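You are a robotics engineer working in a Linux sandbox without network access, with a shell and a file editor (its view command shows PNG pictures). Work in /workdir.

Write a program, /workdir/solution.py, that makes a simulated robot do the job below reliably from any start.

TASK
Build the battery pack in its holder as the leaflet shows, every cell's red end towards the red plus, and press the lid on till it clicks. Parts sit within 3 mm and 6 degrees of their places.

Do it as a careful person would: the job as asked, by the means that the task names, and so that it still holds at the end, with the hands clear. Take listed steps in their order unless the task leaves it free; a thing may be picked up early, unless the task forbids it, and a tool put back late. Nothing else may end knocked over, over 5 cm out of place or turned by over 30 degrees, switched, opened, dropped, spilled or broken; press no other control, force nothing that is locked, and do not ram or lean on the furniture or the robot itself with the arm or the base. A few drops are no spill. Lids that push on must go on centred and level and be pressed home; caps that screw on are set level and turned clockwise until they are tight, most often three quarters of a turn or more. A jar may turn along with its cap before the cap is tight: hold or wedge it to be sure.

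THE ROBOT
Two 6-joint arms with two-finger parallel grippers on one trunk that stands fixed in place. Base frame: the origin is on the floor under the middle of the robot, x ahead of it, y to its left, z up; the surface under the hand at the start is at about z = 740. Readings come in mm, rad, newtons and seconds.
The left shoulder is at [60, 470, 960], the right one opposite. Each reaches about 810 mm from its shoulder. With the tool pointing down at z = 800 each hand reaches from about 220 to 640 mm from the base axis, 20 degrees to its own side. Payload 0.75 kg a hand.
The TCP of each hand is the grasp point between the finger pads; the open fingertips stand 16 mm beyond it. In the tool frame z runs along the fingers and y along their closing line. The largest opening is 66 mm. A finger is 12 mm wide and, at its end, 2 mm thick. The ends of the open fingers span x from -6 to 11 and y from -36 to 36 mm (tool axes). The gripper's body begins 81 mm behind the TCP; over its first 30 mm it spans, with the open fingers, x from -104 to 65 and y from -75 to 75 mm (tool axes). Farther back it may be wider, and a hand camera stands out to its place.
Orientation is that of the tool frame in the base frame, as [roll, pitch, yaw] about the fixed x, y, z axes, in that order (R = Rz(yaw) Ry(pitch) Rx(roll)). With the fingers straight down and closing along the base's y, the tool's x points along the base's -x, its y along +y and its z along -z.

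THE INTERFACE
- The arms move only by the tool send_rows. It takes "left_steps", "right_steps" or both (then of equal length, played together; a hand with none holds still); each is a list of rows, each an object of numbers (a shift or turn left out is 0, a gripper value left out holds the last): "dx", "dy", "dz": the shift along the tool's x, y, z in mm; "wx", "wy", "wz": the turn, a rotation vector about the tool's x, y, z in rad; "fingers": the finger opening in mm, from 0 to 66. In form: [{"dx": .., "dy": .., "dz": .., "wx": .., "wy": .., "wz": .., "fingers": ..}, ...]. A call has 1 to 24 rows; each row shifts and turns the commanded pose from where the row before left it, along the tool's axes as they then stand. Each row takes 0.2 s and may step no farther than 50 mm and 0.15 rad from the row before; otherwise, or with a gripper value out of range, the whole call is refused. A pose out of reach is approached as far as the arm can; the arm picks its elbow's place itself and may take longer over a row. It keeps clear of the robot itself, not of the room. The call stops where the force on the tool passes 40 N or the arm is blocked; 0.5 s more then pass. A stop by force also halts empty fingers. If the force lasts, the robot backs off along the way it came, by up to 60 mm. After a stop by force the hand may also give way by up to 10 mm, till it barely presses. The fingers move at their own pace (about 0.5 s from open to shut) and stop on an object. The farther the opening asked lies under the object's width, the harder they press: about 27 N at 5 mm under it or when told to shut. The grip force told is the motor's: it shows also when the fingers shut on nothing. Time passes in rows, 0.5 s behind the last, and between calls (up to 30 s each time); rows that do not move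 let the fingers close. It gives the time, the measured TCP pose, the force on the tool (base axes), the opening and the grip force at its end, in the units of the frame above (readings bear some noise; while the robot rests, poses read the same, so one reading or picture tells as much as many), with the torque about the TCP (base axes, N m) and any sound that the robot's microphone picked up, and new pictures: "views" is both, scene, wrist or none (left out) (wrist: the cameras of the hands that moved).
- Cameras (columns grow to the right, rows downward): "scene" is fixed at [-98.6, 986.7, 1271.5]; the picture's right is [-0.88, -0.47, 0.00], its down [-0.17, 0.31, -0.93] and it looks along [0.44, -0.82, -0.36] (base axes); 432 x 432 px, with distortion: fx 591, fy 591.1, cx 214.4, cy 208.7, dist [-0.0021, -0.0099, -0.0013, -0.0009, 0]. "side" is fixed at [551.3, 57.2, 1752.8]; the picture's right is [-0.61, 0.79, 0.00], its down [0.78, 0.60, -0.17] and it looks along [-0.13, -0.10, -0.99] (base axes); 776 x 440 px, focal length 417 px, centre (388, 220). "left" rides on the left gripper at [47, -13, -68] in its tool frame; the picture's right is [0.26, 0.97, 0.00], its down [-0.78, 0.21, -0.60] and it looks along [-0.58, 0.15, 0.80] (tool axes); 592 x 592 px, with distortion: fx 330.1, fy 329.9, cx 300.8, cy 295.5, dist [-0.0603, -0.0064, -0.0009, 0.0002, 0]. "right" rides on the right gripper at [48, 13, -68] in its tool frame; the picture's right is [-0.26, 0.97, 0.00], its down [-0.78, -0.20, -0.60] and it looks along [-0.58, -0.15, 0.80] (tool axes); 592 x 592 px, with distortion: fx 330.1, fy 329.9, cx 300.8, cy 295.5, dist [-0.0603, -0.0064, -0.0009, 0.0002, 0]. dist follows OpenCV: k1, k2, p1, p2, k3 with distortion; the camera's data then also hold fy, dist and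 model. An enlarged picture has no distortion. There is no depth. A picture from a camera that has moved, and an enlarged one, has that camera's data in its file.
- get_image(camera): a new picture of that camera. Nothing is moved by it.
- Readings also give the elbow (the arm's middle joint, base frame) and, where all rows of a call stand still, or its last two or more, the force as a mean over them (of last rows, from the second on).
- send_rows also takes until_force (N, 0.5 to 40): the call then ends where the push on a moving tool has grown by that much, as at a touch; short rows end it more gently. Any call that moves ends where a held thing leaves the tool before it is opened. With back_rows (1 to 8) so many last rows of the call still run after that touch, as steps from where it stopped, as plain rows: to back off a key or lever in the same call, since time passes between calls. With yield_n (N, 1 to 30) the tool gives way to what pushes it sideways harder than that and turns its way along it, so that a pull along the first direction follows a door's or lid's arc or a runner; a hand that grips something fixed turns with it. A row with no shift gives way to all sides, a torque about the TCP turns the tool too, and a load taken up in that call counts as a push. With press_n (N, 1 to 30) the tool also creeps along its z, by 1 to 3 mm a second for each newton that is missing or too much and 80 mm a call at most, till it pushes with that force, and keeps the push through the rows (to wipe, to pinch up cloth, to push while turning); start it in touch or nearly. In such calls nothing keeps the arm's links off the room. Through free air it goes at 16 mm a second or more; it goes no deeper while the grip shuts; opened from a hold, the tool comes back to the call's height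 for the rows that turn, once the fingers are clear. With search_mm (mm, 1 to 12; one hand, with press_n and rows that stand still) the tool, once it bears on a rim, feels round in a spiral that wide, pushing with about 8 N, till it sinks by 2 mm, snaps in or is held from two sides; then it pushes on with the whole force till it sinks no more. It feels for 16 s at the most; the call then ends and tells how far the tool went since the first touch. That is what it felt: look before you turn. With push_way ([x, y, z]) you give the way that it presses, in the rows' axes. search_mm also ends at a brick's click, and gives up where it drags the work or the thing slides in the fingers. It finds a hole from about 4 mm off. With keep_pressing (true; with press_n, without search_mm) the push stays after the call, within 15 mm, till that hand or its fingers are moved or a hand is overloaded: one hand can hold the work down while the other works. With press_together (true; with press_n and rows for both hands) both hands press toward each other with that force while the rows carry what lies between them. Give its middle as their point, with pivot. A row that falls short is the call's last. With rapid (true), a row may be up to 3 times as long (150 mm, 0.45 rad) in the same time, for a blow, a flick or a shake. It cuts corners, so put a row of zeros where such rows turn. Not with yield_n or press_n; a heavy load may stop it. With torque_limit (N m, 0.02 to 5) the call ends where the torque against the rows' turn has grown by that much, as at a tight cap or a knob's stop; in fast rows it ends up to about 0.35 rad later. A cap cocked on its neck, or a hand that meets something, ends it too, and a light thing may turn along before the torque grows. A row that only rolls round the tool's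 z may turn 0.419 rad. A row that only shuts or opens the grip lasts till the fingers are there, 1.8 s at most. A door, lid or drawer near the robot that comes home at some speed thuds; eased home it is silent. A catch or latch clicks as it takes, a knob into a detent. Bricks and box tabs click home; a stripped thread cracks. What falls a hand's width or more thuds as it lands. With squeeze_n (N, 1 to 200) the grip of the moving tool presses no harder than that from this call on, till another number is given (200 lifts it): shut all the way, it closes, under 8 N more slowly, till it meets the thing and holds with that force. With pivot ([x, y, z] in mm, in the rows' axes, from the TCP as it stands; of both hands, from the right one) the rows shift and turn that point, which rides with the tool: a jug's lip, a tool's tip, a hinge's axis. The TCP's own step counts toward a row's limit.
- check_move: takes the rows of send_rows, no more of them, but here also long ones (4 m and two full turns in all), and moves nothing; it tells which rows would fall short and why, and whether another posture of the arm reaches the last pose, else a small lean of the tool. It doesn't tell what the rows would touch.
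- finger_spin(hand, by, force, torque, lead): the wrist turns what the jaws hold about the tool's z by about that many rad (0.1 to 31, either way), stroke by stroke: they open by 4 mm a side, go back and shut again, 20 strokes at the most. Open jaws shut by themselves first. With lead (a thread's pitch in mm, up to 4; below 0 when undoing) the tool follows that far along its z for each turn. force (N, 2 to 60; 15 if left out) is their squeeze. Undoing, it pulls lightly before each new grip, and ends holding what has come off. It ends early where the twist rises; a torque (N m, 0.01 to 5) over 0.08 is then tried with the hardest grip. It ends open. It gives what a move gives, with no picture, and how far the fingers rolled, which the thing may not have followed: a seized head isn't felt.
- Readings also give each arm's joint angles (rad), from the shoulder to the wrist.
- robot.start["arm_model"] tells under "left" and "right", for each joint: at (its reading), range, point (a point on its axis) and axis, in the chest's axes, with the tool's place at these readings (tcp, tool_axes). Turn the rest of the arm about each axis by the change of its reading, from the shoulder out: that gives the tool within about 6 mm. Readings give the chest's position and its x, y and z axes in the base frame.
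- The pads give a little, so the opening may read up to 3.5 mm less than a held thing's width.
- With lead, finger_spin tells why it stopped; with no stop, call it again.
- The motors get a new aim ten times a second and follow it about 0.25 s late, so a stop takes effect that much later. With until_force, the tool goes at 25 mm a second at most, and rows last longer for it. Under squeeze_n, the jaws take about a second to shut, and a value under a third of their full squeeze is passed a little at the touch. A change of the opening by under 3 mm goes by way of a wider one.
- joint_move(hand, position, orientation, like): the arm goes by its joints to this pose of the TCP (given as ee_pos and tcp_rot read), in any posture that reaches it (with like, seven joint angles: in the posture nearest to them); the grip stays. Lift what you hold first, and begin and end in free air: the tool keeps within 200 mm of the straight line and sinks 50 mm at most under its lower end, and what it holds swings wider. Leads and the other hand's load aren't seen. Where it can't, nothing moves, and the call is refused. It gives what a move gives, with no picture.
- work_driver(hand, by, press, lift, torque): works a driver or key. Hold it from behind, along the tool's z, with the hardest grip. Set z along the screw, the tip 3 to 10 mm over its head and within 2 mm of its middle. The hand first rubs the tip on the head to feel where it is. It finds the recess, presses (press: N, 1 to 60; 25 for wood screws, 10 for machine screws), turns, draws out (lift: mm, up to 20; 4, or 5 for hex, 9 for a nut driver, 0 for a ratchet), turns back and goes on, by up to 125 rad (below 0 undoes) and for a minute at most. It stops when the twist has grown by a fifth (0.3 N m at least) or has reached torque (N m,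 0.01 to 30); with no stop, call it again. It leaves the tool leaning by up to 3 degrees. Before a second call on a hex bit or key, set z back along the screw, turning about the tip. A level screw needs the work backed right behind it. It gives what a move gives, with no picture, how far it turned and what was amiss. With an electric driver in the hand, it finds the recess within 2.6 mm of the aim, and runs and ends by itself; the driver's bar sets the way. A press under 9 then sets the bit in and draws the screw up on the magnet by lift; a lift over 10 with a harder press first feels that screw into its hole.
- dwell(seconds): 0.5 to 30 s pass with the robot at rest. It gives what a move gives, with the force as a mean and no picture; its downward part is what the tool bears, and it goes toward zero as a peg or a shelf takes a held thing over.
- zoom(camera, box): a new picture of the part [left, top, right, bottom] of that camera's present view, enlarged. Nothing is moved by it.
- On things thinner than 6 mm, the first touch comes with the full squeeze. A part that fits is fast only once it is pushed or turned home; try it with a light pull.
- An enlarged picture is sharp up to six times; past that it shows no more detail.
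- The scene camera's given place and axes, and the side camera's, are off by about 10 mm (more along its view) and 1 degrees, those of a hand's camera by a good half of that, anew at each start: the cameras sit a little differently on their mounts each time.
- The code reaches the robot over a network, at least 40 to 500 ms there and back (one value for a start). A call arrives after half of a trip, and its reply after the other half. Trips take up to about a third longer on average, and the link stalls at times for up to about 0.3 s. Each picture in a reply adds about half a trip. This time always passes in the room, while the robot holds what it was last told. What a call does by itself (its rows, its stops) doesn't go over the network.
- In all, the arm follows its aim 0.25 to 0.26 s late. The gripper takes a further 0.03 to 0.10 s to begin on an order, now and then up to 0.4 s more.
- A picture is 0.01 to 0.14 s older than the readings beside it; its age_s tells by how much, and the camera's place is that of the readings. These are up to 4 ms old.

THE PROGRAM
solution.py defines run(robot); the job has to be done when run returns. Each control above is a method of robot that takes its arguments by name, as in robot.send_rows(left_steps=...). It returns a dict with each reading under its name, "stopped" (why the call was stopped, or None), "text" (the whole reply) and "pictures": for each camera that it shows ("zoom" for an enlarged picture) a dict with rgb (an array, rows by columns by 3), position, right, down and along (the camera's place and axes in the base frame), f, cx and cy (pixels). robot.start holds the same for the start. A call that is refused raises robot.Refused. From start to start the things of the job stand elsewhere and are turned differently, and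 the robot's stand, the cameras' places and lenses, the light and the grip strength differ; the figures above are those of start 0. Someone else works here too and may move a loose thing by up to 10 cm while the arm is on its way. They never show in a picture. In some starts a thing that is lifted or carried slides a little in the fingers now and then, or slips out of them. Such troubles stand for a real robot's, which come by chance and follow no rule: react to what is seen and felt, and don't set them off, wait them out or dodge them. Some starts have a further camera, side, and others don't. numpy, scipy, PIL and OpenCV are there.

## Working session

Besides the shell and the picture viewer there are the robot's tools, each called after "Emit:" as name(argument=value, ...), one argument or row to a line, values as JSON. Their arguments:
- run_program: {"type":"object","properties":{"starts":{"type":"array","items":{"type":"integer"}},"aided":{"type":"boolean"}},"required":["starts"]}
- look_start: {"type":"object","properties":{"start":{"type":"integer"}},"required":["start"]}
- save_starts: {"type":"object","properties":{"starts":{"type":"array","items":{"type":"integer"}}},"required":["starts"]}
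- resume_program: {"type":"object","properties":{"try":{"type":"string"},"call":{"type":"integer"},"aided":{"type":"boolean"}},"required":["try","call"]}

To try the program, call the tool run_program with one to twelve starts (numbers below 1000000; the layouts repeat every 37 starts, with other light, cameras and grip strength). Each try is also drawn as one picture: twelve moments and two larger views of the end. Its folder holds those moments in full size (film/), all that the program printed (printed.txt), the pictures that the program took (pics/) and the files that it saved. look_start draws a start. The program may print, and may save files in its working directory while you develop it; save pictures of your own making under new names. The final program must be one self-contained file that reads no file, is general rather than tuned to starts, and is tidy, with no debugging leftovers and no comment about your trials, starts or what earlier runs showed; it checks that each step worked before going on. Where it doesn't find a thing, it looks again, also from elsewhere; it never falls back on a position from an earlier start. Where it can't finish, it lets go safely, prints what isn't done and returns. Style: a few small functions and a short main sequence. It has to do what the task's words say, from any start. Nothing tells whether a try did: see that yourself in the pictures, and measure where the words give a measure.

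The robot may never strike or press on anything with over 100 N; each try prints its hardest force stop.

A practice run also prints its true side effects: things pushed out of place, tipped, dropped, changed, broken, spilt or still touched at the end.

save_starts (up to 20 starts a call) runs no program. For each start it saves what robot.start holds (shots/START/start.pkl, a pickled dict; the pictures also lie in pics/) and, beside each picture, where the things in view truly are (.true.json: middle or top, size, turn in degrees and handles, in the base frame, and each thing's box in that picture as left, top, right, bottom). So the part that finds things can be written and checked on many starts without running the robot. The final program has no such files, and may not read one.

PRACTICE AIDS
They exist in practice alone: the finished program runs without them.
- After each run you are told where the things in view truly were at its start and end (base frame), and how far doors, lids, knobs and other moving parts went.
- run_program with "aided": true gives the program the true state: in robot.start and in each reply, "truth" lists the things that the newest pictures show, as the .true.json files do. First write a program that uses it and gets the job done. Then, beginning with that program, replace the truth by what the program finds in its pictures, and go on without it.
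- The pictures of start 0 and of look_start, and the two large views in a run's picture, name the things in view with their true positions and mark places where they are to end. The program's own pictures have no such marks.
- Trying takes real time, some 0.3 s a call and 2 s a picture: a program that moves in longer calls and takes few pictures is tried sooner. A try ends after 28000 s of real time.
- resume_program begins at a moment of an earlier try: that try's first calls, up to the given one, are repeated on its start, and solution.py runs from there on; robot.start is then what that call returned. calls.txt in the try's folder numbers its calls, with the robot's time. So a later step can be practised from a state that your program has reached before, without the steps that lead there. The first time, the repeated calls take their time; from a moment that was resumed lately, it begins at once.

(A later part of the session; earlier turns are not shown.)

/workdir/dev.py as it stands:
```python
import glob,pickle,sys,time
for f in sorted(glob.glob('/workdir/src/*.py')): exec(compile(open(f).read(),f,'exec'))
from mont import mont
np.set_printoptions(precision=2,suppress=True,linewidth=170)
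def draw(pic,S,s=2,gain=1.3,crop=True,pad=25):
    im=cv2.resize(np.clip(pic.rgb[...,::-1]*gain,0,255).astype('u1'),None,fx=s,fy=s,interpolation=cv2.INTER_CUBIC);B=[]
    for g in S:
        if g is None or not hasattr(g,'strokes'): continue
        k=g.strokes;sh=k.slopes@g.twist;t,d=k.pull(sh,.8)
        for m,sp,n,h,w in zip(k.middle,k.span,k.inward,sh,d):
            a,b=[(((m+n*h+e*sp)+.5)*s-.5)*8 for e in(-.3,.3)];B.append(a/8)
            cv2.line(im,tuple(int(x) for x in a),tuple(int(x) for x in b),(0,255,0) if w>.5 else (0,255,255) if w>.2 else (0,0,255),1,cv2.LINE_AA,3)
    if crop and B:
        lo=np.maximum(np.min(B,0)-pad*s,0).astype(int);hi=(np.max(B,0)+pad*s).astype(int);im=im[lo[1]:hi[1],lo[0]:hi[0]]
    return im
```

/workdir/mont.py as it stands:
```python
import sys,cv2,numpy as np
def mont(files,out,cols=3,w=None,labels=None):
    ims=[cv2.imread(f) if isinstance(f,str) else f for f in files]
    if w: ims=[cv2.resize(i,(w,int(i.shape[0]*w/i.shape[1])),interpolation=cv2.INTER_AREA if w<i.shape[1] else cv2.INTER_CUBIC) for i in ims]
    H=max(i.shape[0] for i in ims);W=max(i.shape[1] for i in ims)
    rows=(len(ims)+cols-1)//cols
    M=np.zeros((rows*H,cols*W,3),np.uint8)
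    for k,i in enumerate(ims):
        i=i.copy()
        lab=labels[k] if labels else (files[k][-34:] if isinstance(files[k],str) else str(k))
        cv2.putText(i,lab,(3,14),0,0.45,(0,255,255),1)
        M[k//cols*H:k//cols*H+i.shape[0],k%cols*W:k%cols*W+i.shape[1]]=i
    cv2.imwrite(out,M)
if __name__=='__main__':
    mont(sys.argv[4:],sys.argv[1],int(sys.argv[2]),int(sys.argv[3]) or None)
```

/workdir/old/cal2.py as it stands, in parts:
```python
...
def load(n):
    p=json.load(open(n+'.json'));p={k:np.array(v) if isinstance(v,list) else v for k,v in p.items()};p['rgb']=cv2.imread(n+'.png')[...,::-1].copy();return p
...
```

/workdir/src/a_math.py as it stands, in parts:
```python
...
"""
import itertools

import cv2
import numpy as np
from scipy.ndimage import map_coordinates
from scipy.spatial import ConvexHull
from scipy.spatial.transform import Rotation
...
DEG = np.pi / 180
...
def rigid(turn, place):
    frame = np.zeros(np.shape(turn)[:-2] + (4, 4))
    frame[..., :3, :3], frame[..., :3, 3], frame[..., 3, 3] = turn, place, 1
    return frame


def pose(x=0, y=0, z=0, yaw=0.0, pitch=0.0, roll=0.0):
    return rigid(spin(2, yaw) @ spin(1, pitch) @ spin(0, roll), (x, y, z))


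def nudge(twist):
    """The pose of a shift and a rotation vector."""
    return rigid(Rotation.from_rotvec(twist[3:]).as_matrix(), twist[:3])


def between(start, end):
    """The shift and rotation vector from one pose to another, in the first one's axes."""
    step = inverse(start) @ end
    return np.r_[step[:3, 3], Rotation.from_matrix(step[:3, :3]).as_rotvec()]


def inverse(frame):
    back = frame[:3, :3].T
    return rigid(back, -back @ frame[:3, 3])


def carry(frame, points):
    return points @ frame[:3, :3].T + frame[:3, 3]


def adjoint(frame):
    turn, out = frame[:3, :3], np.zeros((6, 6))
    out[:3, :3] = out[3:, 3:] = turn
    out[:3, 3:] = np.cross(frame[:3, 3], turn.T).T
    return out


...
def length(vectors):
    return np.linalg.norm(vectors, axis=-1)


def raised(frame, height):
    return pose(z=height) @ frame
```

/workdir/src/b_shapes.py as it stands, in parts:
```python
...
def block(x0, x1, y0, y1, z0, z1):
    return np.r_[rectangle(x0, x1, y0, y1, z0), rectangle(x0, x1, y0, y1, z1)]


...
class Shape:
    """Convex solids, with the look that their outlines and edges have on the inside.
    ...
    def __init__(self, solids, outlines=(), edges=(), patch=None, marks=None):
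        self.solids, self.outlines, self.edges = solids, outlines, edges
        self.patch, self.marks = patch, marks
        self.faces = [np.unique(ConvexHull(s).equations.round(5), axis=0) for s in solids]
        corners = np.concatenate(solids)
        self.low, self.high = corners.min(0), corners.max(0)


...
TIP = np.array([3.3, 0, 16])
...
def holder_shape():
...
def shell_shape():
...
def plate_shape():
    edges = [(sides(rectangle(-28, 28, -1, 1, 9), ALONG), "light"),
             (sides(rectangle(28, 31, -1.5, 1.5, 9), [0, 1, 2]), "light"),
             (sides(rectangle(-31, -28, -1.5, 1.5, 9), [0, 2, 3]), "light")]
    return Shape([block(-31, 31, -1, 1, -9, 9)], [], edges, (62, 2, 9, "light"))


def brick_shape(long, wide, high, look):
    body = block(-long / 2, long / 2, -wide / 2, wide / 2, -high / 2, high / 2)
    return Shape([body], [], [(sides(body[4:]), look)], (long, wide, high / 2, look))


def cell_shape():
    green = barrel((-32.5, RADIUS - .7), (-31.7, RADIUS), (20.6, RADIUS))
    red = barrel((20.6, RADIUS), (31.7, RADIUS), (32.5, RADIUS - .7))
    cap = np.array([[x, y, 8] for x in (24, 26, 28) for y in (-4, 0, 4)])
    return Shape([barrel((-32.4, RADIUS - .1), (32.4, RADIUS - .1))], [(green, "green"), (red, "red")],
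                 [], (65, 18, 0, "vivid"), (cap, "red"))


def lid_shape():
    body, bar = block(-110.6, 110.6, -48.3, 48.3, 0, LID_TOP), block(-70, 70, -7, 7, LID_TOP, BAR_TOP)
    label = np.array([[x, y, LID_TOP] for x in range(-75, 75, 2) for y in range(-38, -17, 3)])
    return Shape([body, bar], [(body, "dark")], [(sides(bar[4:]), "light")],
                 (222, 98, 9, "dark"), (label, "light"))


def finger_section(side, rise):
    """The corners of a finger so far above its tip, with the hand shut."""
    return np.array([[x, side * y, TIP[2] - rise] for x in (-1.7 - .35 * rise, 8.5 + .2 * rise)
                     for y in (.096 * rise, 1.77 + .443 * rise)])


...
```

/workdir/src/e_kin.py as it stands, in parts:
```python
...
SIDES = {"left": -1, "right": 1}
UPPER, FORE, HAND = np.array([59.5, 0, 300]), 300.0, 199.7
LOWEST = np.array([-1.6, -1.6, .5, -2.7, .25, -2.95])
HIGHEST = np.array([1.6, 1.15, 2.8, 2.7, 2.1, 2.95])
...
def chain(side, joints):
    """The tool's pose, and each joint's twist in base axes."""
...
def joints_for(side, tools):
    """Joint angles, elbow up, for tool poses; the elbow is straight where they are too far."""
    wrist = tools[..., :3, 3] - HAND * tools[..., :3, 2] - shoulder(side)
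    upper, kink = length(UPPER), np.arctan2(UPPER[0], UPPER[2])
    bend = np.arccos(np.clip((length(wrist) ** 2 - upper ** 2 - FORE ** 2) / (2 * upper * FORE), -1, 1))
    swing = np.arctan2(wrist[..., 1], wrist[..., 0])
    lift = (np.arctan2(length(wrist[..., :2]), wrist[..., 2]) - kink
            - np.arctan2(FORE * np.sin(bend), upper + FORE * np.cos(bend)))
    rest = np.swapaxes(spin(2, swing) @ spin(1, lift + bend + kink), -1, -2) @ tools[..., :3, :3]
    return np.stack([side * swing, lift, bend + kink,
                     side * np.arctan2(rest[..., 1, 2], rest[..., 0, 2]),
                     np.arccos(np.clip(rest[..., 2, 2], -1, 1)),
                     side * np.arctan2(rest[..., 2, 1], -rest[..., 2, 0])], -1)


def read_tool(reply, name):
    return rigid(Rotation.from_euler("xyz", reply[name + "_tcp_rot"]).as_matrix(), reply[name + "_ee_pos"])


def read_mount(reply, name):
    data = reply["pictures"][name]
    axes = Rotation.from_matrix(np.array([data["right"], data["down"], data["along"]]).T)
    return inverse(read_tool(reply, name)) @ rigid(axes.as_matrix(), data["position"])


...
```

View /workdir/tmp/m.png

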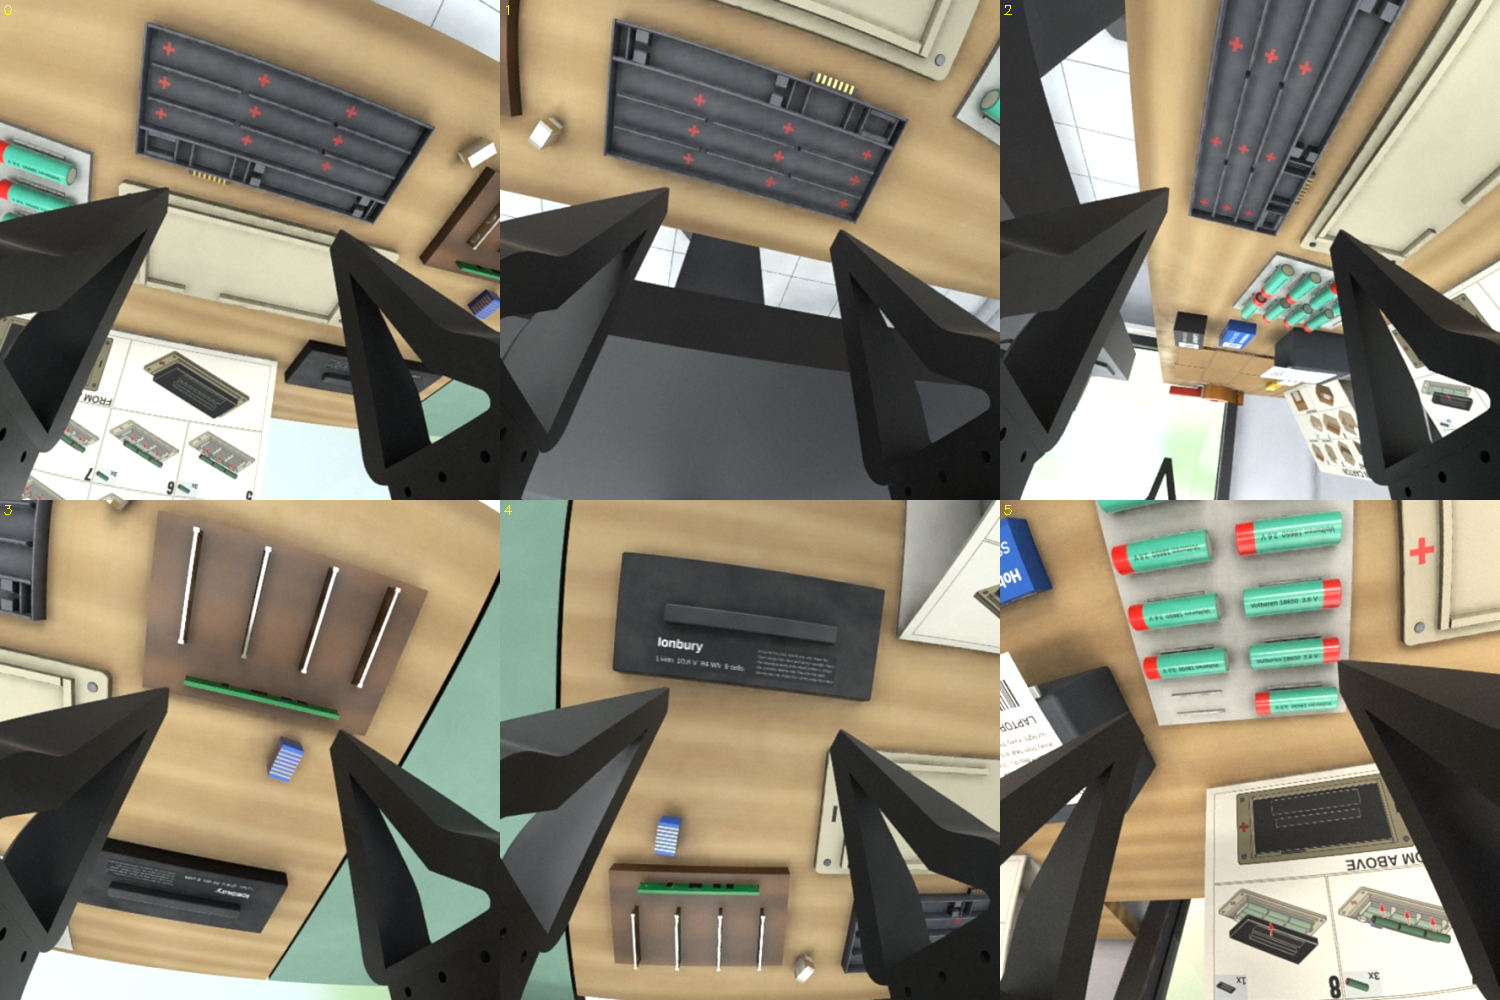

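```bash
cd /workdir && python -c "
from dev import *
import json
s,log=pickle.load(open('runs/011_start21/log.pkl','rb'))
z=[l for l in log if 'zoom' in l][0]['r'];print(z.keys(),z['text'])
print(log[0]['r']['text'])
print(open('shots/0/pics/000_side.true.json').read()[:900])
for k in range(0,37,3):
    st=pickle.load(open(f'shots/{k}/start.pkl','rb'));print(k,st['left_ee_pos'],st['right_ee_pos'],st['chest position'],list(st['pictures']))
L=pickle.load(open('lay.pkl','rb'));print(type(L),L[0])
"
```

```text
dict_keys(['stopped', 'text', '3.30 times; it has an f, cx and cy of its own', 'pictures']) 3.30 times; it has an f, cx and cy of its own
t: 1.9
left_ee_pos: [341.3, 95.7, 1001.0]
left_tcp_rot: [3.131, -0.009, 3.141]
left_force: [0.2, -2.2, 1.4]
left_moment: [0.17, -0.01, 0.02]
left_opening: 66.0
left_gripper_force: 0.1
left_joint angles: [0.925, 0.4, 0.0, 1.213, 0.002, 1.543, 0.925]
left_elbow: [163.1, 333.1, 1213.1]
right_ee_pos: [299.7, -376.9, 979.4]
right_tcp_rot: [3.138, -0.009, -3.14]
right_force: [8.7, 3.4, 2.6]
right_moment: [-0.09, 0.29, -0.05]
right_opening: 66.0
right_gripper_force: 0.0
right_joint angles: [0.365, -0.29, 0.0, 2.15, 0.007, 1.29, 0.361]
right_elbow: [32.9, -480.0, 1264.0]
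right joints allow a turn about the tool's z of: [2.618, -3.316]
chest position: [0.1, -0.1, 959.8]
chest axes: [[1.0, 0.0, 0.0], [0.0, 1.0, 0.0], [0.0, 0.0, 1.0]]
{"time_s": 0.0, "things": [{"name": "grey pack shell", "centre": [347.0, -3.0, 746.0], "size": [216.0, 98.0, 13.0], "yaw": -85.0, "tilt": 0, "foot_top_z": [740.0, 753.0], "box": [373, 172, 455, 238]}, {"name": "nickel contact plate", "centre": [454.0, 308.0, 755.0], "size": [3.0, 62.0, 18.0], "yaw": -89.0, "tilt": 0, "foot_top_z": [746.0, 764.0], "box": [492, 316, 509, 340]}, {"name": "nickel contact plate", "centre": [455.0, 268.0, 755.0], "size": [3.0, 62.0, 18.0], "yaw": -89.0, "tilt": 0, "foot_top_z": [746.0, 764.0], "box": [478, 306, 495, 329]}, {"name": "nickel contact plate", "centre": [456.0, 228.0, 755.0], "size": [3.0, 62.0, 18.0], "yaw": -89.0, "tilt": 0, "foot_top_z": [746.0, 764.0], "box": [463, 295, 480, 318]}, {"name": "nickel contact plate", "centre": [456.0, 188.0, 755.0], "size": [3.0, 62.0, 18.0], "yaw": -89.0, "tilt": 0, "foot_top_z": [746.0, 764.0], "box": [449, 285,
0 [344.9, 80.2, 1031.6] [425.5, -326.1, 1039.5] [0.0, 0.2, 960.1] ['scene', 'right', 'left', 'side']
3 [289.3, -3.9, 949.9] [353.1, -349.1, 1059.2] [-0.1, 0.1, 960.1] ['scene', 'right', 'left', 'side']
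6 [280.6, 74.9, 1059.4] [307.0, -176.6, 1070.7] [0.0, 0.2, 960.0] ['scene', 'right', 'left', 'side']
9 [289.2, 2.5, 950.6] [330.4, -316.7, 1062.4] [0.1, 0.2, 960.1] ['scene', 'right', 'left', 'side']
12 [339.7, 97.3, 987.7] [381.3, -247.6, 1065.0] [0.1, -0.0, 960.1] ['scene', 'right', 'left', 'side']
15 [289.1, 5.1, 949.5] [388.8, -302.0, 1031.2] [-0.0, 0.0, 959.9] ['scene', 'right', 'left', 'side']
18 [363.4, 207.2, 1047.6] [379.6, -175.0, 988.4] [0.0, -0.1, 959.9] ['scene', 'right', 'left', 'side']
21 [341.1, 95.5, 1001.1] [313.9, -162.6, 1066.8] [0.1, -0.1, 959.8] ['scene', 'right', 'left', 'side']
24 [354.2, 3.6, 996.3] [349.5, -361.8, 1018.9] [-0.1, 0.2, 960.0] ['scene', 'right', 'left', 'side']
27 [287.3, 38.2, 1046.7] [330.5, -367.2, 1042.5] [-0.2, 0.1, 959.9] ['scene', 'right', 'left', 'side']
30 [339.7, 99.2, 1004.2] [313.8, -163.9, 1072.4] [0.1, 0.1, 960.0] ['scene', 'right', 'left', 'side']
33 [289.3, 23.9, 1051.7] [378.1, -243.3, 987.3] [-0.1, -0.1, 959.9] ['scene', 'right', 'left', 'side']
36 [328.4, 132.3, 994.0] [427.5, -275.0, 1025.4] [0.1, -0.1, 960.1] ['scene', 'right', 'left', 'side']
<class 'dict'> {'holder': (np.int64(504), np.int64(-9)), 'lid': (677.2644653320312, 232.77645874023438, -33.86368942260742), 'things': [{'name': 'grey pack shell', 'centre': [347.0, -3.0, 746.0], 'size': [216.0, 98.0, 13.0], 'yaw': -85.0, 'tilt': 0, 'foot_top_z': [740.0, 753.0], 'box': [373, 172, 455, 238]}, {'name': 'nickel contact plate', 'centre': [454.0, 308.0, 755.0], 'size': [3.0, 62.0, 18.0], 'yaw': -89.0, 'tilt': 0, 'foot_top_z': [746.0, 764.0], 'box': [492, 316, 509, 340]}, {'name': 'nickel contact plate', 'centre': [455.0, 268.0, 755.0], 'size': [3.0, 62.0, 18.0], 'yaw': -89.0, 'tilt': 0, 'foot_top_z': [746.0, 764.0], 'box': [478, 306, 495, 329]}, {'name': 'nickel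 contact plate', 'centre': [456.0, 228.0, 755.0], 'size': [3.0, 62.0, 18.0], 'yaw': -89.0, 'tilt': 0, 'foot_top_z': [746.0, 764.0], 'box': [463, 295, 480, 318]}, {'name': 'nickel contact plate', 'centre': [456.0, 188.0, 755.0], 'size': [3.0, 62.0, 18.0], 'yaw': -89.0, 'tilt': 0, 'foot_top_z': [746.0, 764.0], 'box': [449, 285, 466, 308]}, {'name': 'green guard board', 'centre': [510.0, 249.0, 755.0], 'size': [110.0, 3.0, 18.0], 'yaw': -89.0, 'tilt': 0, 'foot_top_z': [746.0, 764.0], 'box': [445, 316, 486, 347]}, {'name': 'blue pack connector', 'centre': [358.0, 233.0, 749.0], 'size': [30.0, 18.0, 18.0], 'yaw': 56.0, 'tilt': 0, 'foot_top_z': [740.0, 758.0], 'box': [491, 267, 504, 282]}, {'name': 'white thermal cutout', 'centre': [383.0, 326.0, 748.0], 'size': [20.0, 10.0, 17.0], 'yaw': -137.0, 'tilt': 0, 'foot_top_z': [740.0, 757.0], 'box': [520, 303, 527, 312]}, {'name': 'lithium cell', 'centre': [413.0, -246.0, 755.0], 'size': [65.0, 18.0, 18.0], 'yaw': -85.0, 'tilt': 9, 'foot_top_z': [745.0, 766.0], 'box': [311, 162, 338, 182]}, {'name': 'lithium cell', 'centre': [420.0, -330.0, 755.0], 'size': [65.0, 18.0, 18.0], 'yaw': 95.0, 'tilt': 9, 'foot_top_z': [745.0, 766.0], 'box': [283, 145, 309, 164]}, {'name': 'lithium cell', 'centre': [450.0, -242.0, 755.0], 'size': [65.0, 18.0, 18.0], 'yaw': -85.0, 'tilt': 9, 'foot_top_z': [745.0, 766.0], 'box': [303, 175, 329, 195]}, {'name': 'lithium cell', 'centre': [458.0, -326.0, 755.0], 'size': [65.0, 18.0, 18.0], 'yaw': -85.0, 'tilt': 9, 'foot_top_z': [745.0, 766.0], 'box': [274, 157, 301, 177]}, {'name': 'lithium cell', 'centre': [488.0, -239.0, 755.0], 'size': [65.0, 18.0, 18.0], 'yaw': 95.0, 'tilt': 9, 'foot_top_z': [745.0, 766.0], 'box': [294, 188, 320, 208]}, {'name': 'lithium cell', 'centre': [496.0, -323.0, 755.0], 'size': [65.0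, 18.0, 18.0], 'yaw': -85.0, 'tilt': 9, 'foot_top_z': [745.0, 766.0], 'box': [265, 170, 292, 190]}, {'name': 'lithium cell', 'centre': [526.0, -235.0, 755.0], 'size': [65.0, 18.0, 18.0], 'yaw': 95.0, 'tilt': 9, 'foot_top_z': [745.0, 766.0], 'box': [285, 201, 312, 221]}, {'name': 'lithium cell', 'centre': [534.0, -319.0, 755.0], 'size': [65.0, 18.0, 18.0], 'yaw': -85.0, 'tilt': 9, 'foot_top_z': [745.0, 766.0], 'box': [256, 183, 283, 203]}]}
```

```bash
cd /workdir && python -c "
from dev import *
L=pickle.load(open('lay.pkl','rb'))
for k in range(37):
    T=L[k]['things'];g=lambda n:[t for t in T if n in t['name']]
    f=lambda t:'%4.0f,%4.0f,%4.0f'%(t['centre'][0],t['centre'][1],t['yaw'])
    c=np.array([t['centre'] for t in g('cell')])
    print(k,'sh',f(g('shell')[0]),'bd',f(g('board')[0]),'pl',g('plate')[0]['yaw'],'cn',*[f(t) for t in g('connector')],'cu',*[f(t) for t in g('cutout')],'cells',c[:,0].min(),c[:,0].max(),c[:,1].min(),c[:,1].max())
"; python -c "
import os,sys
sys.path.insert(0,'/workdir')
from mont import mont
import cv2
K=[k for k in range(37) if os.path.exists(f'/workdir/shots/{k}/pics/000_scene.png')]
mont([f'/workdir/shots/{k}/pics/000_scene.png' for k in (0,5,18,21,29,33)],'/workdir/tmp/m.png',3,432)"
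```

```text
0 sh  347,  -3, -85 bd  510, 249, -89 pl -89.0 cn  358, 233,  56 cu  383, 326,-137 cells 413.0 534.0 -330.0 -235.0
1 sh  418,  48,  78 bd  572, 300, -90 pl -90.0 cn  449, 340, -56 cu  468, 191, 153 cells 511.0 628.0 -275.0 -187.0
2 sh  405,  79, -97 bd  548, 308, -84 pl -84.0 cn  391, 323,  59 cu  648,  54, 107 cells 446.0 563.0 -257.0 -170.0
3 sh  359, -57, -90 bd  469, 166, -85 pl -85.0 cn  567, 266, 133 cu  614, -27,  27 cells 472.0 595.0 -419.0 -322.0
4 sh  390,  61, -90 bd  458, 323, -92 pl -92.0 cn  659, 140, -86 cu  679, 221, -46 cells 371.0 500.0 -228.0 -123.0
5 sh  407,  34,-112 bd  526, 308, -76 pl -76.0 cn  634,  71,  80 cu  391, 238, -66 cells 485.0 600.0 -261.0 -175.0
6 sh  357,  49, -99 bd  489, 314, -81 pl -81.0 cn  617, 203,  62 cu  539, 230,-115 cells 446.0 571.0 -264.0 -165.0
7 sh  362,  30, -87 bd  536, 284, -90 pl -90.0 cn  307, 243,  51 cu  327, 183, 146 cells 420.0 537.0 -248.0 -161.0
8 sh  349, 145,  75 bd  571, 345,-100 pl -100.0 cn  331, -19,  27 cu  333, 366,-147 cells 387.0 503.0 -196.0 -109.0
9 sh  302, -63, -85 bd  419, 193, -84 pl -84.0 cn  496, 141, -88 cu  272, 285,  64 cells 313.0 445.0 -354.0 -243.0
10 sh  304,  13, -98 bd  445, 236, -96 pl -96.0 cn  509, 307,-103 cu  300, 163,  25 cells 345.0 466.0 -298.0 -204.0
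11 sh  302,-128, -88 bd  420, 183, -97 pl -97.0 cn  491, 166, 169 cu  259, 129,  84 cells 427.0 548.0 -367.0 -273.0
12 sh  320,  77, -88 bd  470, 318, -90 pl -90.0 cn  308, 318,-107 cu  502, 204, 167 cells 314.0 438.0 -272.0 -173.0
13 sh  361,   5, -85 bd  526, 236, -90 pl -90.0 cn  400, 275, 127 cu  370, 339,-176 cells 333.0 472.0 -311.0 -186.0
14 sh  418,  90, -90 bd  582, 339, -93 pl -93.0 cn  402, 294,-168 cu  434, 262,-180 cells 407.0 541.0 -212.0 -98.0
15 sh  307, -26, -87 bd  466, 204, -97 pl -97.0 cn  540,  61,  27 cu  329, 192,  74 cells 284.0 404.0 -363.0 -271.0
16 sh  347, -28,  82 bd  502, 250, -93 pl -93.0 cn  333, 338, 177 cu  586, 305, -44 cells 426.0 543.0 -306.0 -218.0
17 sh  318,  27, -89 bd  440, 297, -71 pl -71.0 cn  344, 427,-138 cu  296, 166, -42 cells 328.0 455.0 -254.0 -151.0
18 sh  363, 108, -83 bd  521, 361, -97 pl -97.0 cn  322, 334,  13 cu  371, 380, -88 cells 464.0 578.0 -198.0 -113.0
19 sh  301,   2, -95 bd  542, 233, -90 pl -90.0 cn  360, 188, -66 cu  306, 262, -17 cells 280.0 402.0 -315.0 -220.0
20 sh  365,-108, -96 bd  571, 168, -91 pl -91.0 cn  420,  94, -15 cu  413,  54, 168 cells 385.0 512.0 -407.0 -304.0
21 sh  322,  24, -91 bd  379, 291, -89 pl -89.0 cn  427, 322,  -6 cu  282, 179, 147 cells 380.0 503.0 -267.0 -170.0
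22 sh  367,  16, -87 bd  537, 238, -85 pl -85.0 cn  507, 362,  89 cu  337, 235, 115 cells 414.0 539.0 -308.0 -208.0
23 sh  293,-109, -89 bd  425, 154, -95 pl -95.0 cn  268, 110, -78 cu  286,  40, 140 cells 361.0 484.0 -413.0 -316.0
24 sh  301, -97, -90 bd  358, 139,-103 pl -103.0 cn  477,  63,-175 cu  438,  67, 101 cells 375.0 498.0 -413.0 -317.0
25 sh  350, -46, -91 bd  513, 199, -89 pl -89.0 cn  381, 131,-163 cu  552, 199,  89 cells 376.0 501.0 -354.0 -254.0
26 sh  303, 140, -83 bd  503, 267, -84 pl -84.0 cn  354, 283,-174 cu  434, 143, -71 cells 318.0 434.0 -330.0 -243.0
27 sh  313, -75,  89 bd  450, 205, -99 pl -99.0 cn  532,  10,-110 cu  537, 175, 133 cells 338.0 457.0 -374.0 -284.0
28 sh  298,-102, -89 bd  461, 190, -88 pl -88.0 cn  283,  69,-178 cu  279, 158,-124 cells 391.0 515.0 -366.0 -268.0
29 sh  359,  22, -99 bd  455, 245, -89 pl -89.0 cn  378, 379,  75 cu  322, 343,   8 cells 356.0 474.0 -309.0 -219.0
30 sh  317,  85, -86 bd  472, 300, -90 pl -90.0 cn  298, 283,-166 cu  355, 327, 103 cells 269.0 389.0 -281.0 -188.0
31 sh  307,  19,  71 bd  492, 241,-101 pl -101.0 cn  579, 118, -87 cu  341, 326, 139 cells 258.0 375.0 -331.0 -243.0
32 sh  364, -95, -90 bd  538, 167, -93 pl -93.0 cn  381,  94, 169 cu  341,  58, -93 cells 331.0 458.0 -394.0 -292.0
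33 sh  409, -61,-114 bd  598, 213, -95 pl -95.0 cn  440, 249,  -8 cu  357,  99,  50 cells 407.0 522.0 -350.0 -265.0
34 sh  348, 125, -74 bd  573, 367, -83 pl -83.0 cn  608, 213,  60 cu  639, 129, -78 cells 340.0 461.0 -230.0 -136.0
35 sh  365, -40,  74 bd  451, 244, -95 pl -95.0 cn  298, 229, -19 cu  313, 332, 171 cells 424.0 541.0 -323.0 -235.0
36 sh  298,  10, -93 bd  431, 315, -78 pl -78.0 cn  265, 316,   7 cu  270, 208,-166 cells 310.0 428.0 -265.0 -176.0
```

View /workdir/tmp/m.png

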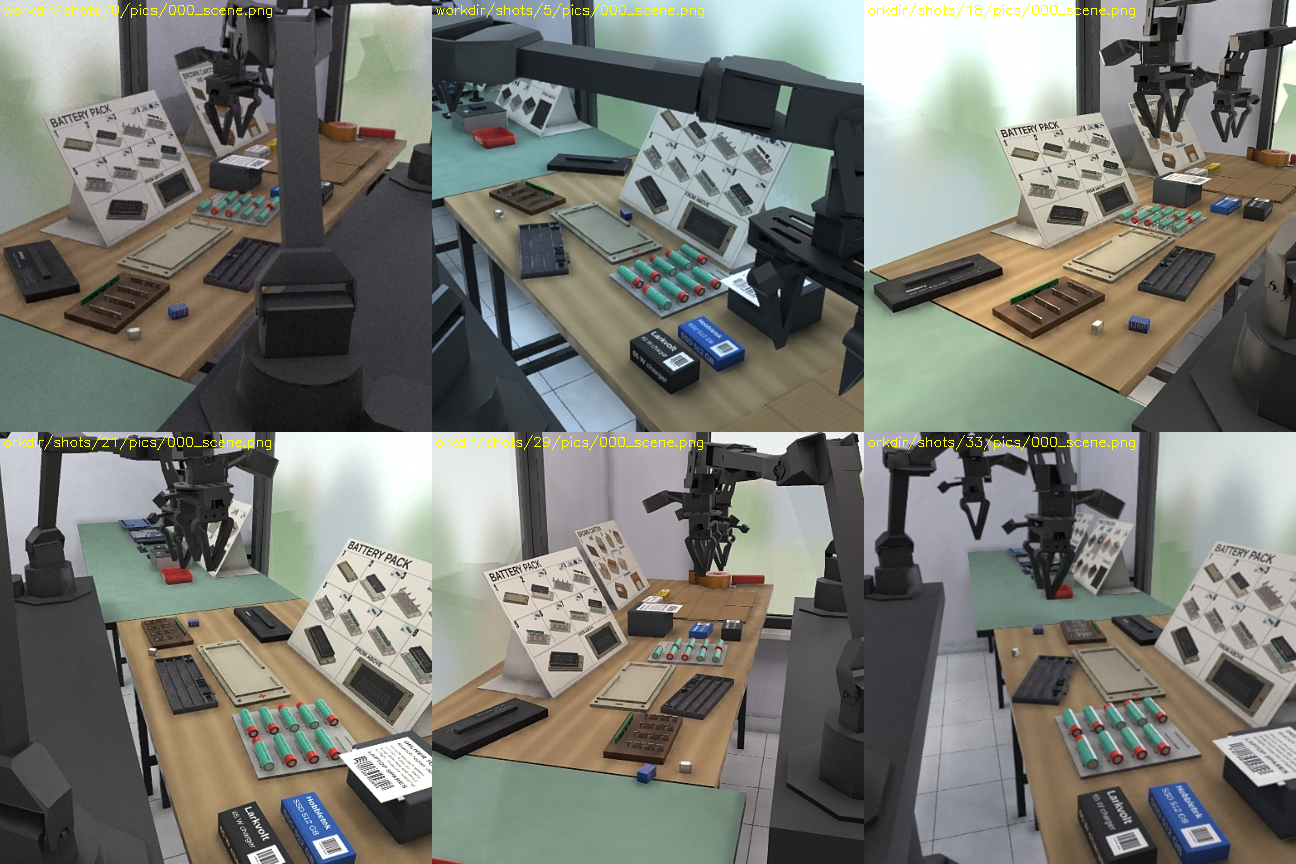

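```bash
cd /workdir && python - <<'E'
import re
p='src/a_math.py';s=open(p).read()
s=s.replace("import itertools\n","import functools\nimport itertools\n").replace("from scipy.ndimage import map_coordinates\n","")
s=s.replace('''def inverse(frame):
    back = frame[:3, :3].T
    return rigid(back, -back @ frame[:3, 3])


def carry(frame, points):
    return points @ frame[:3, :3].T + frame[:3, 3]
''','''def inverse(frame):
    back = frame[:3, :3].T
    return rigid(back, -back @ frame[:3, 3])


def carry(frame, points):
    """Points in the axes of a frame, or of each of many frames, given in the axes around it."""
    if frame.ndim == 2:
        return points @ frame[:3, :3].T + frame[:3, 3]
    return points @ np.swapaxes(frame[..., :3, :3], -1, -2) + frame[..., None, :3, 3]
''')
s=s.replace('''def raised(frame, height):
    return pose(z=height) @ frame
''','''def raised(frame, height):
    return pose(z=height) @ frame


DOWN = pose(pitch=np.pi)
''')
open(p,'w').write(s)

p='src/b_shapes.py';s=open(p).read()
i=s.index('def finger_section')
s=s[:i]+'''def finger_section(side, opening, rise):
    """The corners of a finger so far above its tip."""
    return np.array([[x, side * (opening / 2 + y), TIP[2] - rise] for x in (-1.7 - .35 * rise, 8.5 + .2 * rise)
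                     for y in (.096 * rise, 1.77 + .443 * rise)])


@functools.cache
def hand_shape(opening):
    wedges, roots = [], []
    for side in (1, -1):
        wedges.append(np.r_[finger_section(side, opening, 0), finger_section(side, opening, 55)])
        back = [[x, side * (opening / 2 + y), z] for x, z in ((-26, -80), (34, -80), (34, -52)) for y in (5, 40)]
        roots.append(np.r_[wedges[-1][4:], back])
    return Shape(wedges + roots, [(wedge, "dark") for wedge in wedges])


def hand_points(opening):
    """Points on the fingers, the cameras and the rail, which must stay clear of things."""
    rises = (0, 2, 4, 7, 10, 14, 19, 26, 35, 45, 55)
    fingers = [finger_section(side, opening, rise)[1::2] for side in (1, -1) for rise in rises]
    body = [(x, y, z) for x, z, half in ((-104, -94, 22), (-80, -88, 22), (65, -56, 30), (45, -56, 30),
                                         (70, -85, 30), (-25, -81, 75), (30, -81, 75))
            for y in np.linspace(-half, half, 5)]
    return np.concatenate(fingers + [body])


SHAPES = {"holder": holder_shape(), "shell": shell_shape(), "plate": plate_shape(),
          "board": brick_shape(110, 3, 18, "green"), "connector": brick_shape(30, 18, 18, "blue"),
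          "cutout": brick_shape(20, 10, 17, "white"), "cell": cell_shape(), "lid": lid_shape()}
'''
open(p,'w').write(s)
E
python - <<'E'
import pickle,numpy as np
s,log=pickle.load(open('/workdir/runs/011_start21/log.pkl','rb'))
z=[l for l in log if 'zoom' in l][0]['r'];print({k:v for k,v in z['pictures']['zoom'].items() if k!='rgb'})
print({k:v for k,v in s['pictures']['left'].items() if k!='rgb'})
print([k for k in s])
E
cat t4.py | head -5; sed -n 1,40p cal1.py
```

```text
{'position': array([277.9,   5.1, 961.5]), 'right': array([-0.2593,  0.9658,  0.0026]), 'down': array([0.7752, 0.2065, 0.597 ]), 'along': array([ 0.576 ,  0.1568, -0.8022]), 'f': 1088.5, 'cx': 706.0, 'cy': 812.1, 'age_s': 0.013}
{'position': array([ 294.5,   82.9, 1068.4]), 'right': array([-0.2557,  0.9667,  0.0128]), 'down': array([0.7795, 0.1983, 0.5942]), 'along': array([ 0.5719,  0.1619, -0.8042]), 'f': 330.1, 'cx': 300.8, 'cy': 295.5, 'fy': 329.9, 'dist': array([-0.0603, -0.0064, -0.0009,  0.0002,  0.    ]), 'model': 'radial', 'age_s': 0.034}
['stopped', 'text', 't', 'left_ee_pos', 'left_tcp_rot', 'left_force', 'left_moment', 'left_opening', 'left_gripper_force', 'left_joint angles', 'left_elbow', 'right_ee_pos', 'right_tcp_rot', 'right_force', 'right_moment', 'right_opening', 'right_gripper_force', 'right_joint angles', 'right_elbow', 'chest position', 'chest axes', 'pictures', 'arm_model']
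from dev import *
V,X=pickle.load(open('geo.pkl','rb'))
def cam(v): p=v['pic'];return rigid(np.array([p['right'],p['down'],p['along']]).T,p['position'])
def cov(v):
    T=inverse(cam(v))@rigid(v['tool'][1],v['tool'][0]);return [(SHAPES['finger'+c],T@pose(y=s*v['op']/2),1.5) for c,s in(('+',1),('-',-1))]
from kin import *
import sys
from scipy.optimize import least_squares
np.set_printoptions(precision=2,suppress=True,linewidth=170)
def K(p): return np.array([[p['f'],0,p['cx']],[0,p.get('fy',p['f']),p['cy']],[0,0,1]])
def undist(p,uv):
    return cv2.undistortPointsIter(np.array(uv,float).reshape(-1,1,2),K(p),p.get('dist',np.zeros(5)),None,None,(3,30,1e-9)).reshape(-1,2)
def campose(p): return p['position'],Rot.from_matrix(np.array([p['right'],p['down'],p['along']]).T).as_matrix()
def pluses(p):
    im=p['rgb'].astype('f4');red=(im[...,0]-0.5*(im[...,1]+im[...,2]))
    m=((red>0.28*im[...,0])&(red>20)&(im[...,1]-im[...,2]<0.25*red+5)).astype('u1')
    n,lab,st,c=cv2.connectedComponentsWithStats(m);out=[]
    for i in range(1,n):
        x,y,w,h,a=st[i]
        if a<15 or a>900 or min(x,y)<4 or max(x+w,y+h)>588: continue
        sl=np.s_[y-3:y+h+3,x-3:x+w+3];r=red[sl];mk=cv2.dilate((lab[sl]==i).astype('u1'),np.ones((5,5)))>0
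        bg=np.median(r[~mk])
        if bg>15 or im[sl][~mk].mean()>150: continue
        wgt=np.clip(r-bg,0,None)*mk;Y,X=np.mgrid[sl]
        out.append([(X*wgt).sum()/wgt.sum(),(Y*wgt).sum()/wgt.sum()])
    return np.array(out)
if __name__=='__main__':
  data=[]
  for s,S,yaw in((10,[304,13,740],-98),(19,[301,2,740],-95),(21,[322,24,740],-91)):
    st,L=pickle.load(open(f'runs/008_start{s}/log.pkl','rb'))
    G=np.array([[u,v,2] for v in(-34,-13,8) for u in(-44,24,92)],float)
    W=G@rz(np.radians(yaw)).T+S
    for l in L:
        h=l['h']
        if h not in l['r']['pictures']: continue
        p=l['r']['pictures'][h];uv=pluses(p)
        if len(uv)<9: print('few',len(uv));continue
        x=undist(p,uv);c,R=campose(p);d=np.c_[x,np.ones(len(x))]@R.T;P=c+d*((742-c[2])/d[:,2])[:,None]
        Q=(P-S)@rz(np.radians(yaw));k=(abs(Q[:,0])<140)&(abs(Q[:,1])<75)
        if k.sum()!=9: print('n',k.sum());continue
        x=x[k];Q=Q[k];o=np.argsort(Q[:,0]).reshape(3,3);o=np.array([r[np.argsort(Q[r,1])] for r in o]).T.ravel()
        data.append(dict(s=s,h=h,x=x[o],uv=uv[k][o],Q=Q[o],l={**l,'r':{k:v for k,v in l['r'].items() if k!='pictures'}},p={k:v for k,v in p.items() if k!='rgb'},S=S,yaw=yaw))
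  pickle.dump(data,open('cal1.pkl','wb'));print(len(data))
  print(np.mean([d['Q'] for d in data],0))
  for pitch in (19,19.5,20,20.5,21,21.5,22):
```

```bash
cd /workdir && git init -q 2>/dev/null; printf 'runs\nshots\ntmp\n*.pkl\npics\nstart0\nold\n__pycache__\n' > .gitignore
cat > src/d_world.py <<'E'

# ---------------------------------------------------------------- the filter

def spread_of(x, y, z, roll, pitch, yaw):
    """A covariance from deviations in mm and degrees."""
    return np.diag([x, y, z, roll * DEG, pitch * DEG, yaw * DEG]) ** 2


SHAPE_DOUBT = spread_of(.15, .15, .15, .08, .08, .08)


class Filter:
    """A Kalman filter over the small errors of all frames, six numbers for each."""

    def __init__(self):
        self.frames, self.spread = [], np.zeros((0, 0))

    def add(self, frame):
        self.frames.append(frame)
        self.spread = np.pad(self.spread, (0, 6))
        return slice(len(self.spread) - 6, len(self.spread))

    def link(self, camera, thing):
        """How the errors move a thing, in its own axes, as a camera sees it."""
        return adjoint(inverse(thing.place())) @ (thing.motion() - camera.motion())

    def doubt(self, camera, thing):
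        link = self.link(camera, thing)
        return link @ self.spread @ link.T

    def learn(self, camera, thing, sighting):
        soften = np.linalg.inv(np.eye(6) + sighting.firmness @ SHAPE_DOUBT)
        firmness, drive = soften @ sighting.firmness, soften @ sighting.drive
        done = np.zeros(len(self.spread))
        for _ in range(3):
            link = self.link(camera, thing)
            miss = between(sighting.place, inverse(camera.place()) @ thing.place()) - link @ done
            shared = self.spread @ link.T
            gain = shared @ np.linalg.inv(np.eye(6) + firmness @ link @ shared)
            change = gain @ (drive - firmness @ miss) - done
            for frame in self.frames:
                frame.adjust(change[frame.slot])
            done += change
        self.spread -= gain @ firmness @ shared.T
        self.spread = (self.spread + self.spread.T) / 2


class Frame:
    """A pose that rides on another frame, or on the ground where it has no parent."""

    def __init__(self, errors, parent=None, local=None, spread=0.0):
        self.errors, self.slot = errors, errors.add(self)
        self.put(parent, local, spread)

    def put(self, parent, local, spread):
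        self.parent, self.local = parent, np.eye(4) if local is None else local
        self.errors.spread[self.slot] = self.errors.spread[:, self.slot] = 0
        self.loosen(spread)

    def loosen(self, spread):
        self.errors.spread[self.slot, self.slot] += spread

    def fade(self, keep, spread):
        """Forgets all but a share of an error that wanders about zero."""
        self.local = nudge(keep * between(np.eye(4), self.local))
        self.errors.spread[self.slot] *= keep
        self.errors.spread[:, self.slot] *= keep
        self.loosen((1 - keep ** 2) * spread)

    def adjust(self, twist):
        self.local = self.local @ nudge(twist)

    def place(self):
        return self.parent.place() @ self.local if self.parent else self.local

    def motion(self):
        """The twist, in base axes, that each error of the filter gives this frame."""
        motion = self.parent.motion() if self.parent else np.zeros((6, len(self.errors.spread)))
        motion[:, self.slot] = adjoint(self.place())
        return motion


class Thing(Frame):
    def __init__(self, errors, kind):
        super().__init__(errors)
        self.kind, self.shape, self.known, self.seated = kind, SHAPES[kind], False, False
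E
python - <<'E'
p='/workdir/src/e_kin.py';s=open(p).read()
s=s.replace('''    """Joint angles, elbow up, for tool poses; the elbow is straight where they are too far."""''','''    """Joint angles, elbow up, for tool poses; the elbow is past its limit where they are too far."""''')
s=s.replace("/ (2 * upper * FORE), -1, 1))","/ (2 * upper * FORE), -1, .96))")
i=s.index('def read_mount')
s=s[:i]+'''def read_camera(data):
    axes = Rotation.from_matrix(np.array([data["right"], data["down"], data["along"]]).T)
    return rigid(axes.as_matrix(), data["position"])


class Joints(Frame):
    """The chain of an arm; its six errors are the offsets of the joint readings."""

    def __init__(self, errors, side, tool):
        super().__init__(errors, spread=.04 ** 2 * np.eye(6))
        self.side, self.read, self.offset = side, joints_for(side, tool), np.zeros(6)

    def adjust(self, twist):
        self.offset = self.offset + twist

    def place(self):
        return chain(self.side, self.read + self.offset)[0]

    def motion(self):
        motion = np.zeros((6, len(self.errors.spread)))
        motion[:, self.slot] = chain(self.side, self.read + self.offset)[1]
        return motion
'''
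s=s.replace("LOWEST = np.array([-1.6, -1.6, .5, -2.7, .25, -2.95])","LOWEST = np.array([-1.6, -1.6, .56, -2.7, .25, -2.95])")
open(p,'w').write(s)
E
cat > src/f_arm.py <<'E'

# ---------------------------------------------------------------- moving an arm

LAG = 1e-3 * np.array([[-3, -14, -8, -2, -8, -2], [3, 29, 8, 7, 7, 3]])
STICKINESS = np.diag([8, 40, 25, 10, 10, 4])
PLAY = spread_of(.4, .4, .4, .12, .12, .12)
ROW = ("dx", "dy", "dz", "wx", "wy", "wz")


class Arm:
    """An arm whose soft joints stop short of their aim: by lag[0] going up, lag[1] going down."""

    def __init__(self, world, robot, name):
        self.world, self.robot, self.name, self.side = world, robot, name, SIDES[name]
        tool = read_tool(robot.start, name)
        self.mount = inverse(tool) @ read_camera(robot.start["pictures"][name])
        self.joints = Joints(world.errors, self.side, tool)
        self.tool = Frame(world.errors, self.joints, spread=PLAY)
        self.camera = Frame(world.errors, self.tool, self.mount, spread_of(4, 4, 4, .6, .6, .6))
        self.aim, self.lag = self.joints.read - LAG.mean(0), LAG.copy()
        self.held, self.parked = None, False
        self.note(robot.start)

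    def note(self, reply):
        self.stands_at(read_tool(reply, self.name))
        self.reply, self.opening = reply, reply[self.name + "_opening"]
        self.tool.shape = hand_shape(round(self.opening, 1))

    def stands_at(self, tool):
        read = joints_for(self.side, tool)
        self.tool.fade(np.exp(-length(read - self.joints.read) / .8), PLAY)
        self.joints.read = read

    def solve(self, tools):
        """The joint readings at which the tool truly has these poses."""
        return joints_for(self.side, tools @ inverse(self.tool.local)) - self.joints.offset

    def rows(self, aim):
        for count in itertools.count(1):
            poses = [chain(self.side, joints)[0] for joints in np.linspace(self.aim, aim, count + 1)]
            steps = np.array([between(*pair) for pair in itertools.pairwise(poses)])
            if length(steps[:, :3]).max() < 45 and length(steps[:, 3:]).max() < .14:
                self.aim = aim
                return [dict(zip(ROW, step)) for step in steps.tolist()]

    def send(self, rows, **options):
        """Plays rows, and tells whether they ran to their end."""
        for first in range(0, len(rows), 24):
            self.note(self.robot.send_rows(**{self.name + "_steps": rows[first:first + 24]}, **options))
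            if self.reply["stopped"]:
                log("stopped", self.reply["stopped"])  # dev
                self.aim, self.lag = self.joints.read - LAG.mean(0), LAG.copy()
                return False
        return True

    def follow(self, path, free=True):
        """Leads the joints through readings, each aim set beyond them by the lag to come."""
        rows, last = [], self.joints.read
        way = np.zeros(6, int)
        for joints in path:
            moving = abs(joints - last) > 4e-4
            way = np.where(moving, joints < last, way)
            lag = self.lag[way, range(6)]
            taut = np.where(moving, last - lag, self.aim)
            if abs(taut - self.aim).max() > .008 and abs(joints - last).max() < .08:
                rows += self.rows(taut)
            rows += self.rows(np.where(moving, joints - lag, self.aim))
            last = joints
        start, ended = self.joints.read, self.send(rows)
        if ended and free:
            surprise = (self.joints.read - self.aim - lag) * moving
            if abs(last - start).max() > .05:
                self.lag = LAG + (lag + surprise - LAG[way, range(6)]) * moving + (self.lag - LAG).mean(0) * ~moving
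            else:
                self.lag[way, range(6)] += surprise
        log_move(self, start, last)  # dev
        return ended

    def glide(self, goal, step=6, free=True):
        """Goes straight to a pose."""
        start = self.tool.place()
        twist = between(start, goal)
        count = int(max(length(twist[:3]), 100 * length(twist[3:])) / step) + 1
        poses = np.array([start @ nudge(twist * share) for share in np.linspace(0, 1, count + 1)[1:]])
        return self.follow(self.solve(poses), free)

    def lift(self, height, step=6):
        return self.glide(raised(self.tool.place(), height), step)

    def settle(self, frame, goal, lever, tolerance):
        """Corrects the joints till a frame that rides on the tool is at its goal; gives the miss."""
        weights = np.array([1, 1, .35, 15, lever, lever])
        for tries_left in range(7, -1, -1):
            miss = weights * between(frame.place(), goal)
            log("settle", between(frame.place(), goal) / [1, 1, 1, DEG, DEG, DEG])  # dev
            if length(miss) < tolerance or not tries_left:
                return length(miss)
            effect = weights[:, None] * adjoint(inverse(frame.place())) @ self.joints.motion()[:, self.joints.slot]
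            change = np.linalg.solve(effect.T @ effect + STICKINESS ** 2, effect.T @ miss)
            self.follow([self.joints.read + change * (abs(change) * length(effect.T) > tolerance / 4)])

    def points(self):
        points = hand_points(self.opening)
        if self.held:
            points = np.r_[points, carry(self.held.local, self.held.shape.corners)]
        return points

    def travel(self, goal):
        """Goes up, over and down to a pose, with the other arm out of the way."""
        self.parked = False
        start, end = self.joints.read, self.solve(goal)
        route = np.linspace(start, end, int(abs(end - start).max() / .09) + 2) + self.joints.offset
        tools = np.array([chain(self.side, joints)[0] for joints in route]) @ self.tool.local
        lifts = (55 - self.world.headroom(carry(tools, self.points())).min(1)).clip(0)
        lifts = maximum_filter1d(lifts, 3)
        poses = [raised(tool, lift) for tool, lift in zip(tools, lifts)]
        poses = [raised(tools[0], lift) for lift in np.arange(20, lifts[0], 20)] + poses
        poses += [raised(goal, lift) for lift in np.arange(0, lifts[-1], 20)[::-1]]
        return self.follow(self.solve(np.array(poses)))

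    def fingers(self, opening):
        return self.send([{"fingers": float(opening)}])

    def park(self):
        if not self.parked:
            self.travel(pose(290, -400 * self.side, 1000, .3 * self.side) @ DOWN)
            self.parked = True
E
sed -i 's/^from scipy.spatial import ConvexHull/from scipy.ndimage import maximum_filter1d\nfrom scipy.spatial import ConvexHull/' src/a_math.py
python - <<'E'
p='/workdir/src/b_shapes.py';s=open(p).read()
s=s.replace('''        corners = np.concatenate(solids)
        self.low, self.high = corners.min(0), corners.max(0)
''','''        self.low, self.high = np.concatenate(solids).min(0), np.concatenate(solids).max(0)
        self.corners = block(*np.c_[self.low, self.high].ravel())
''')
s=s.replace("(70, -85, 30), (-25, -81, 75), (30, -81, 75))","(70, -85, 30), (-25, -81, 75), (30, -81, 75), (-45, -200, 45), (45, -200, 45))")
open(p,'w').write(s)
E
```

```text
(no output)
```

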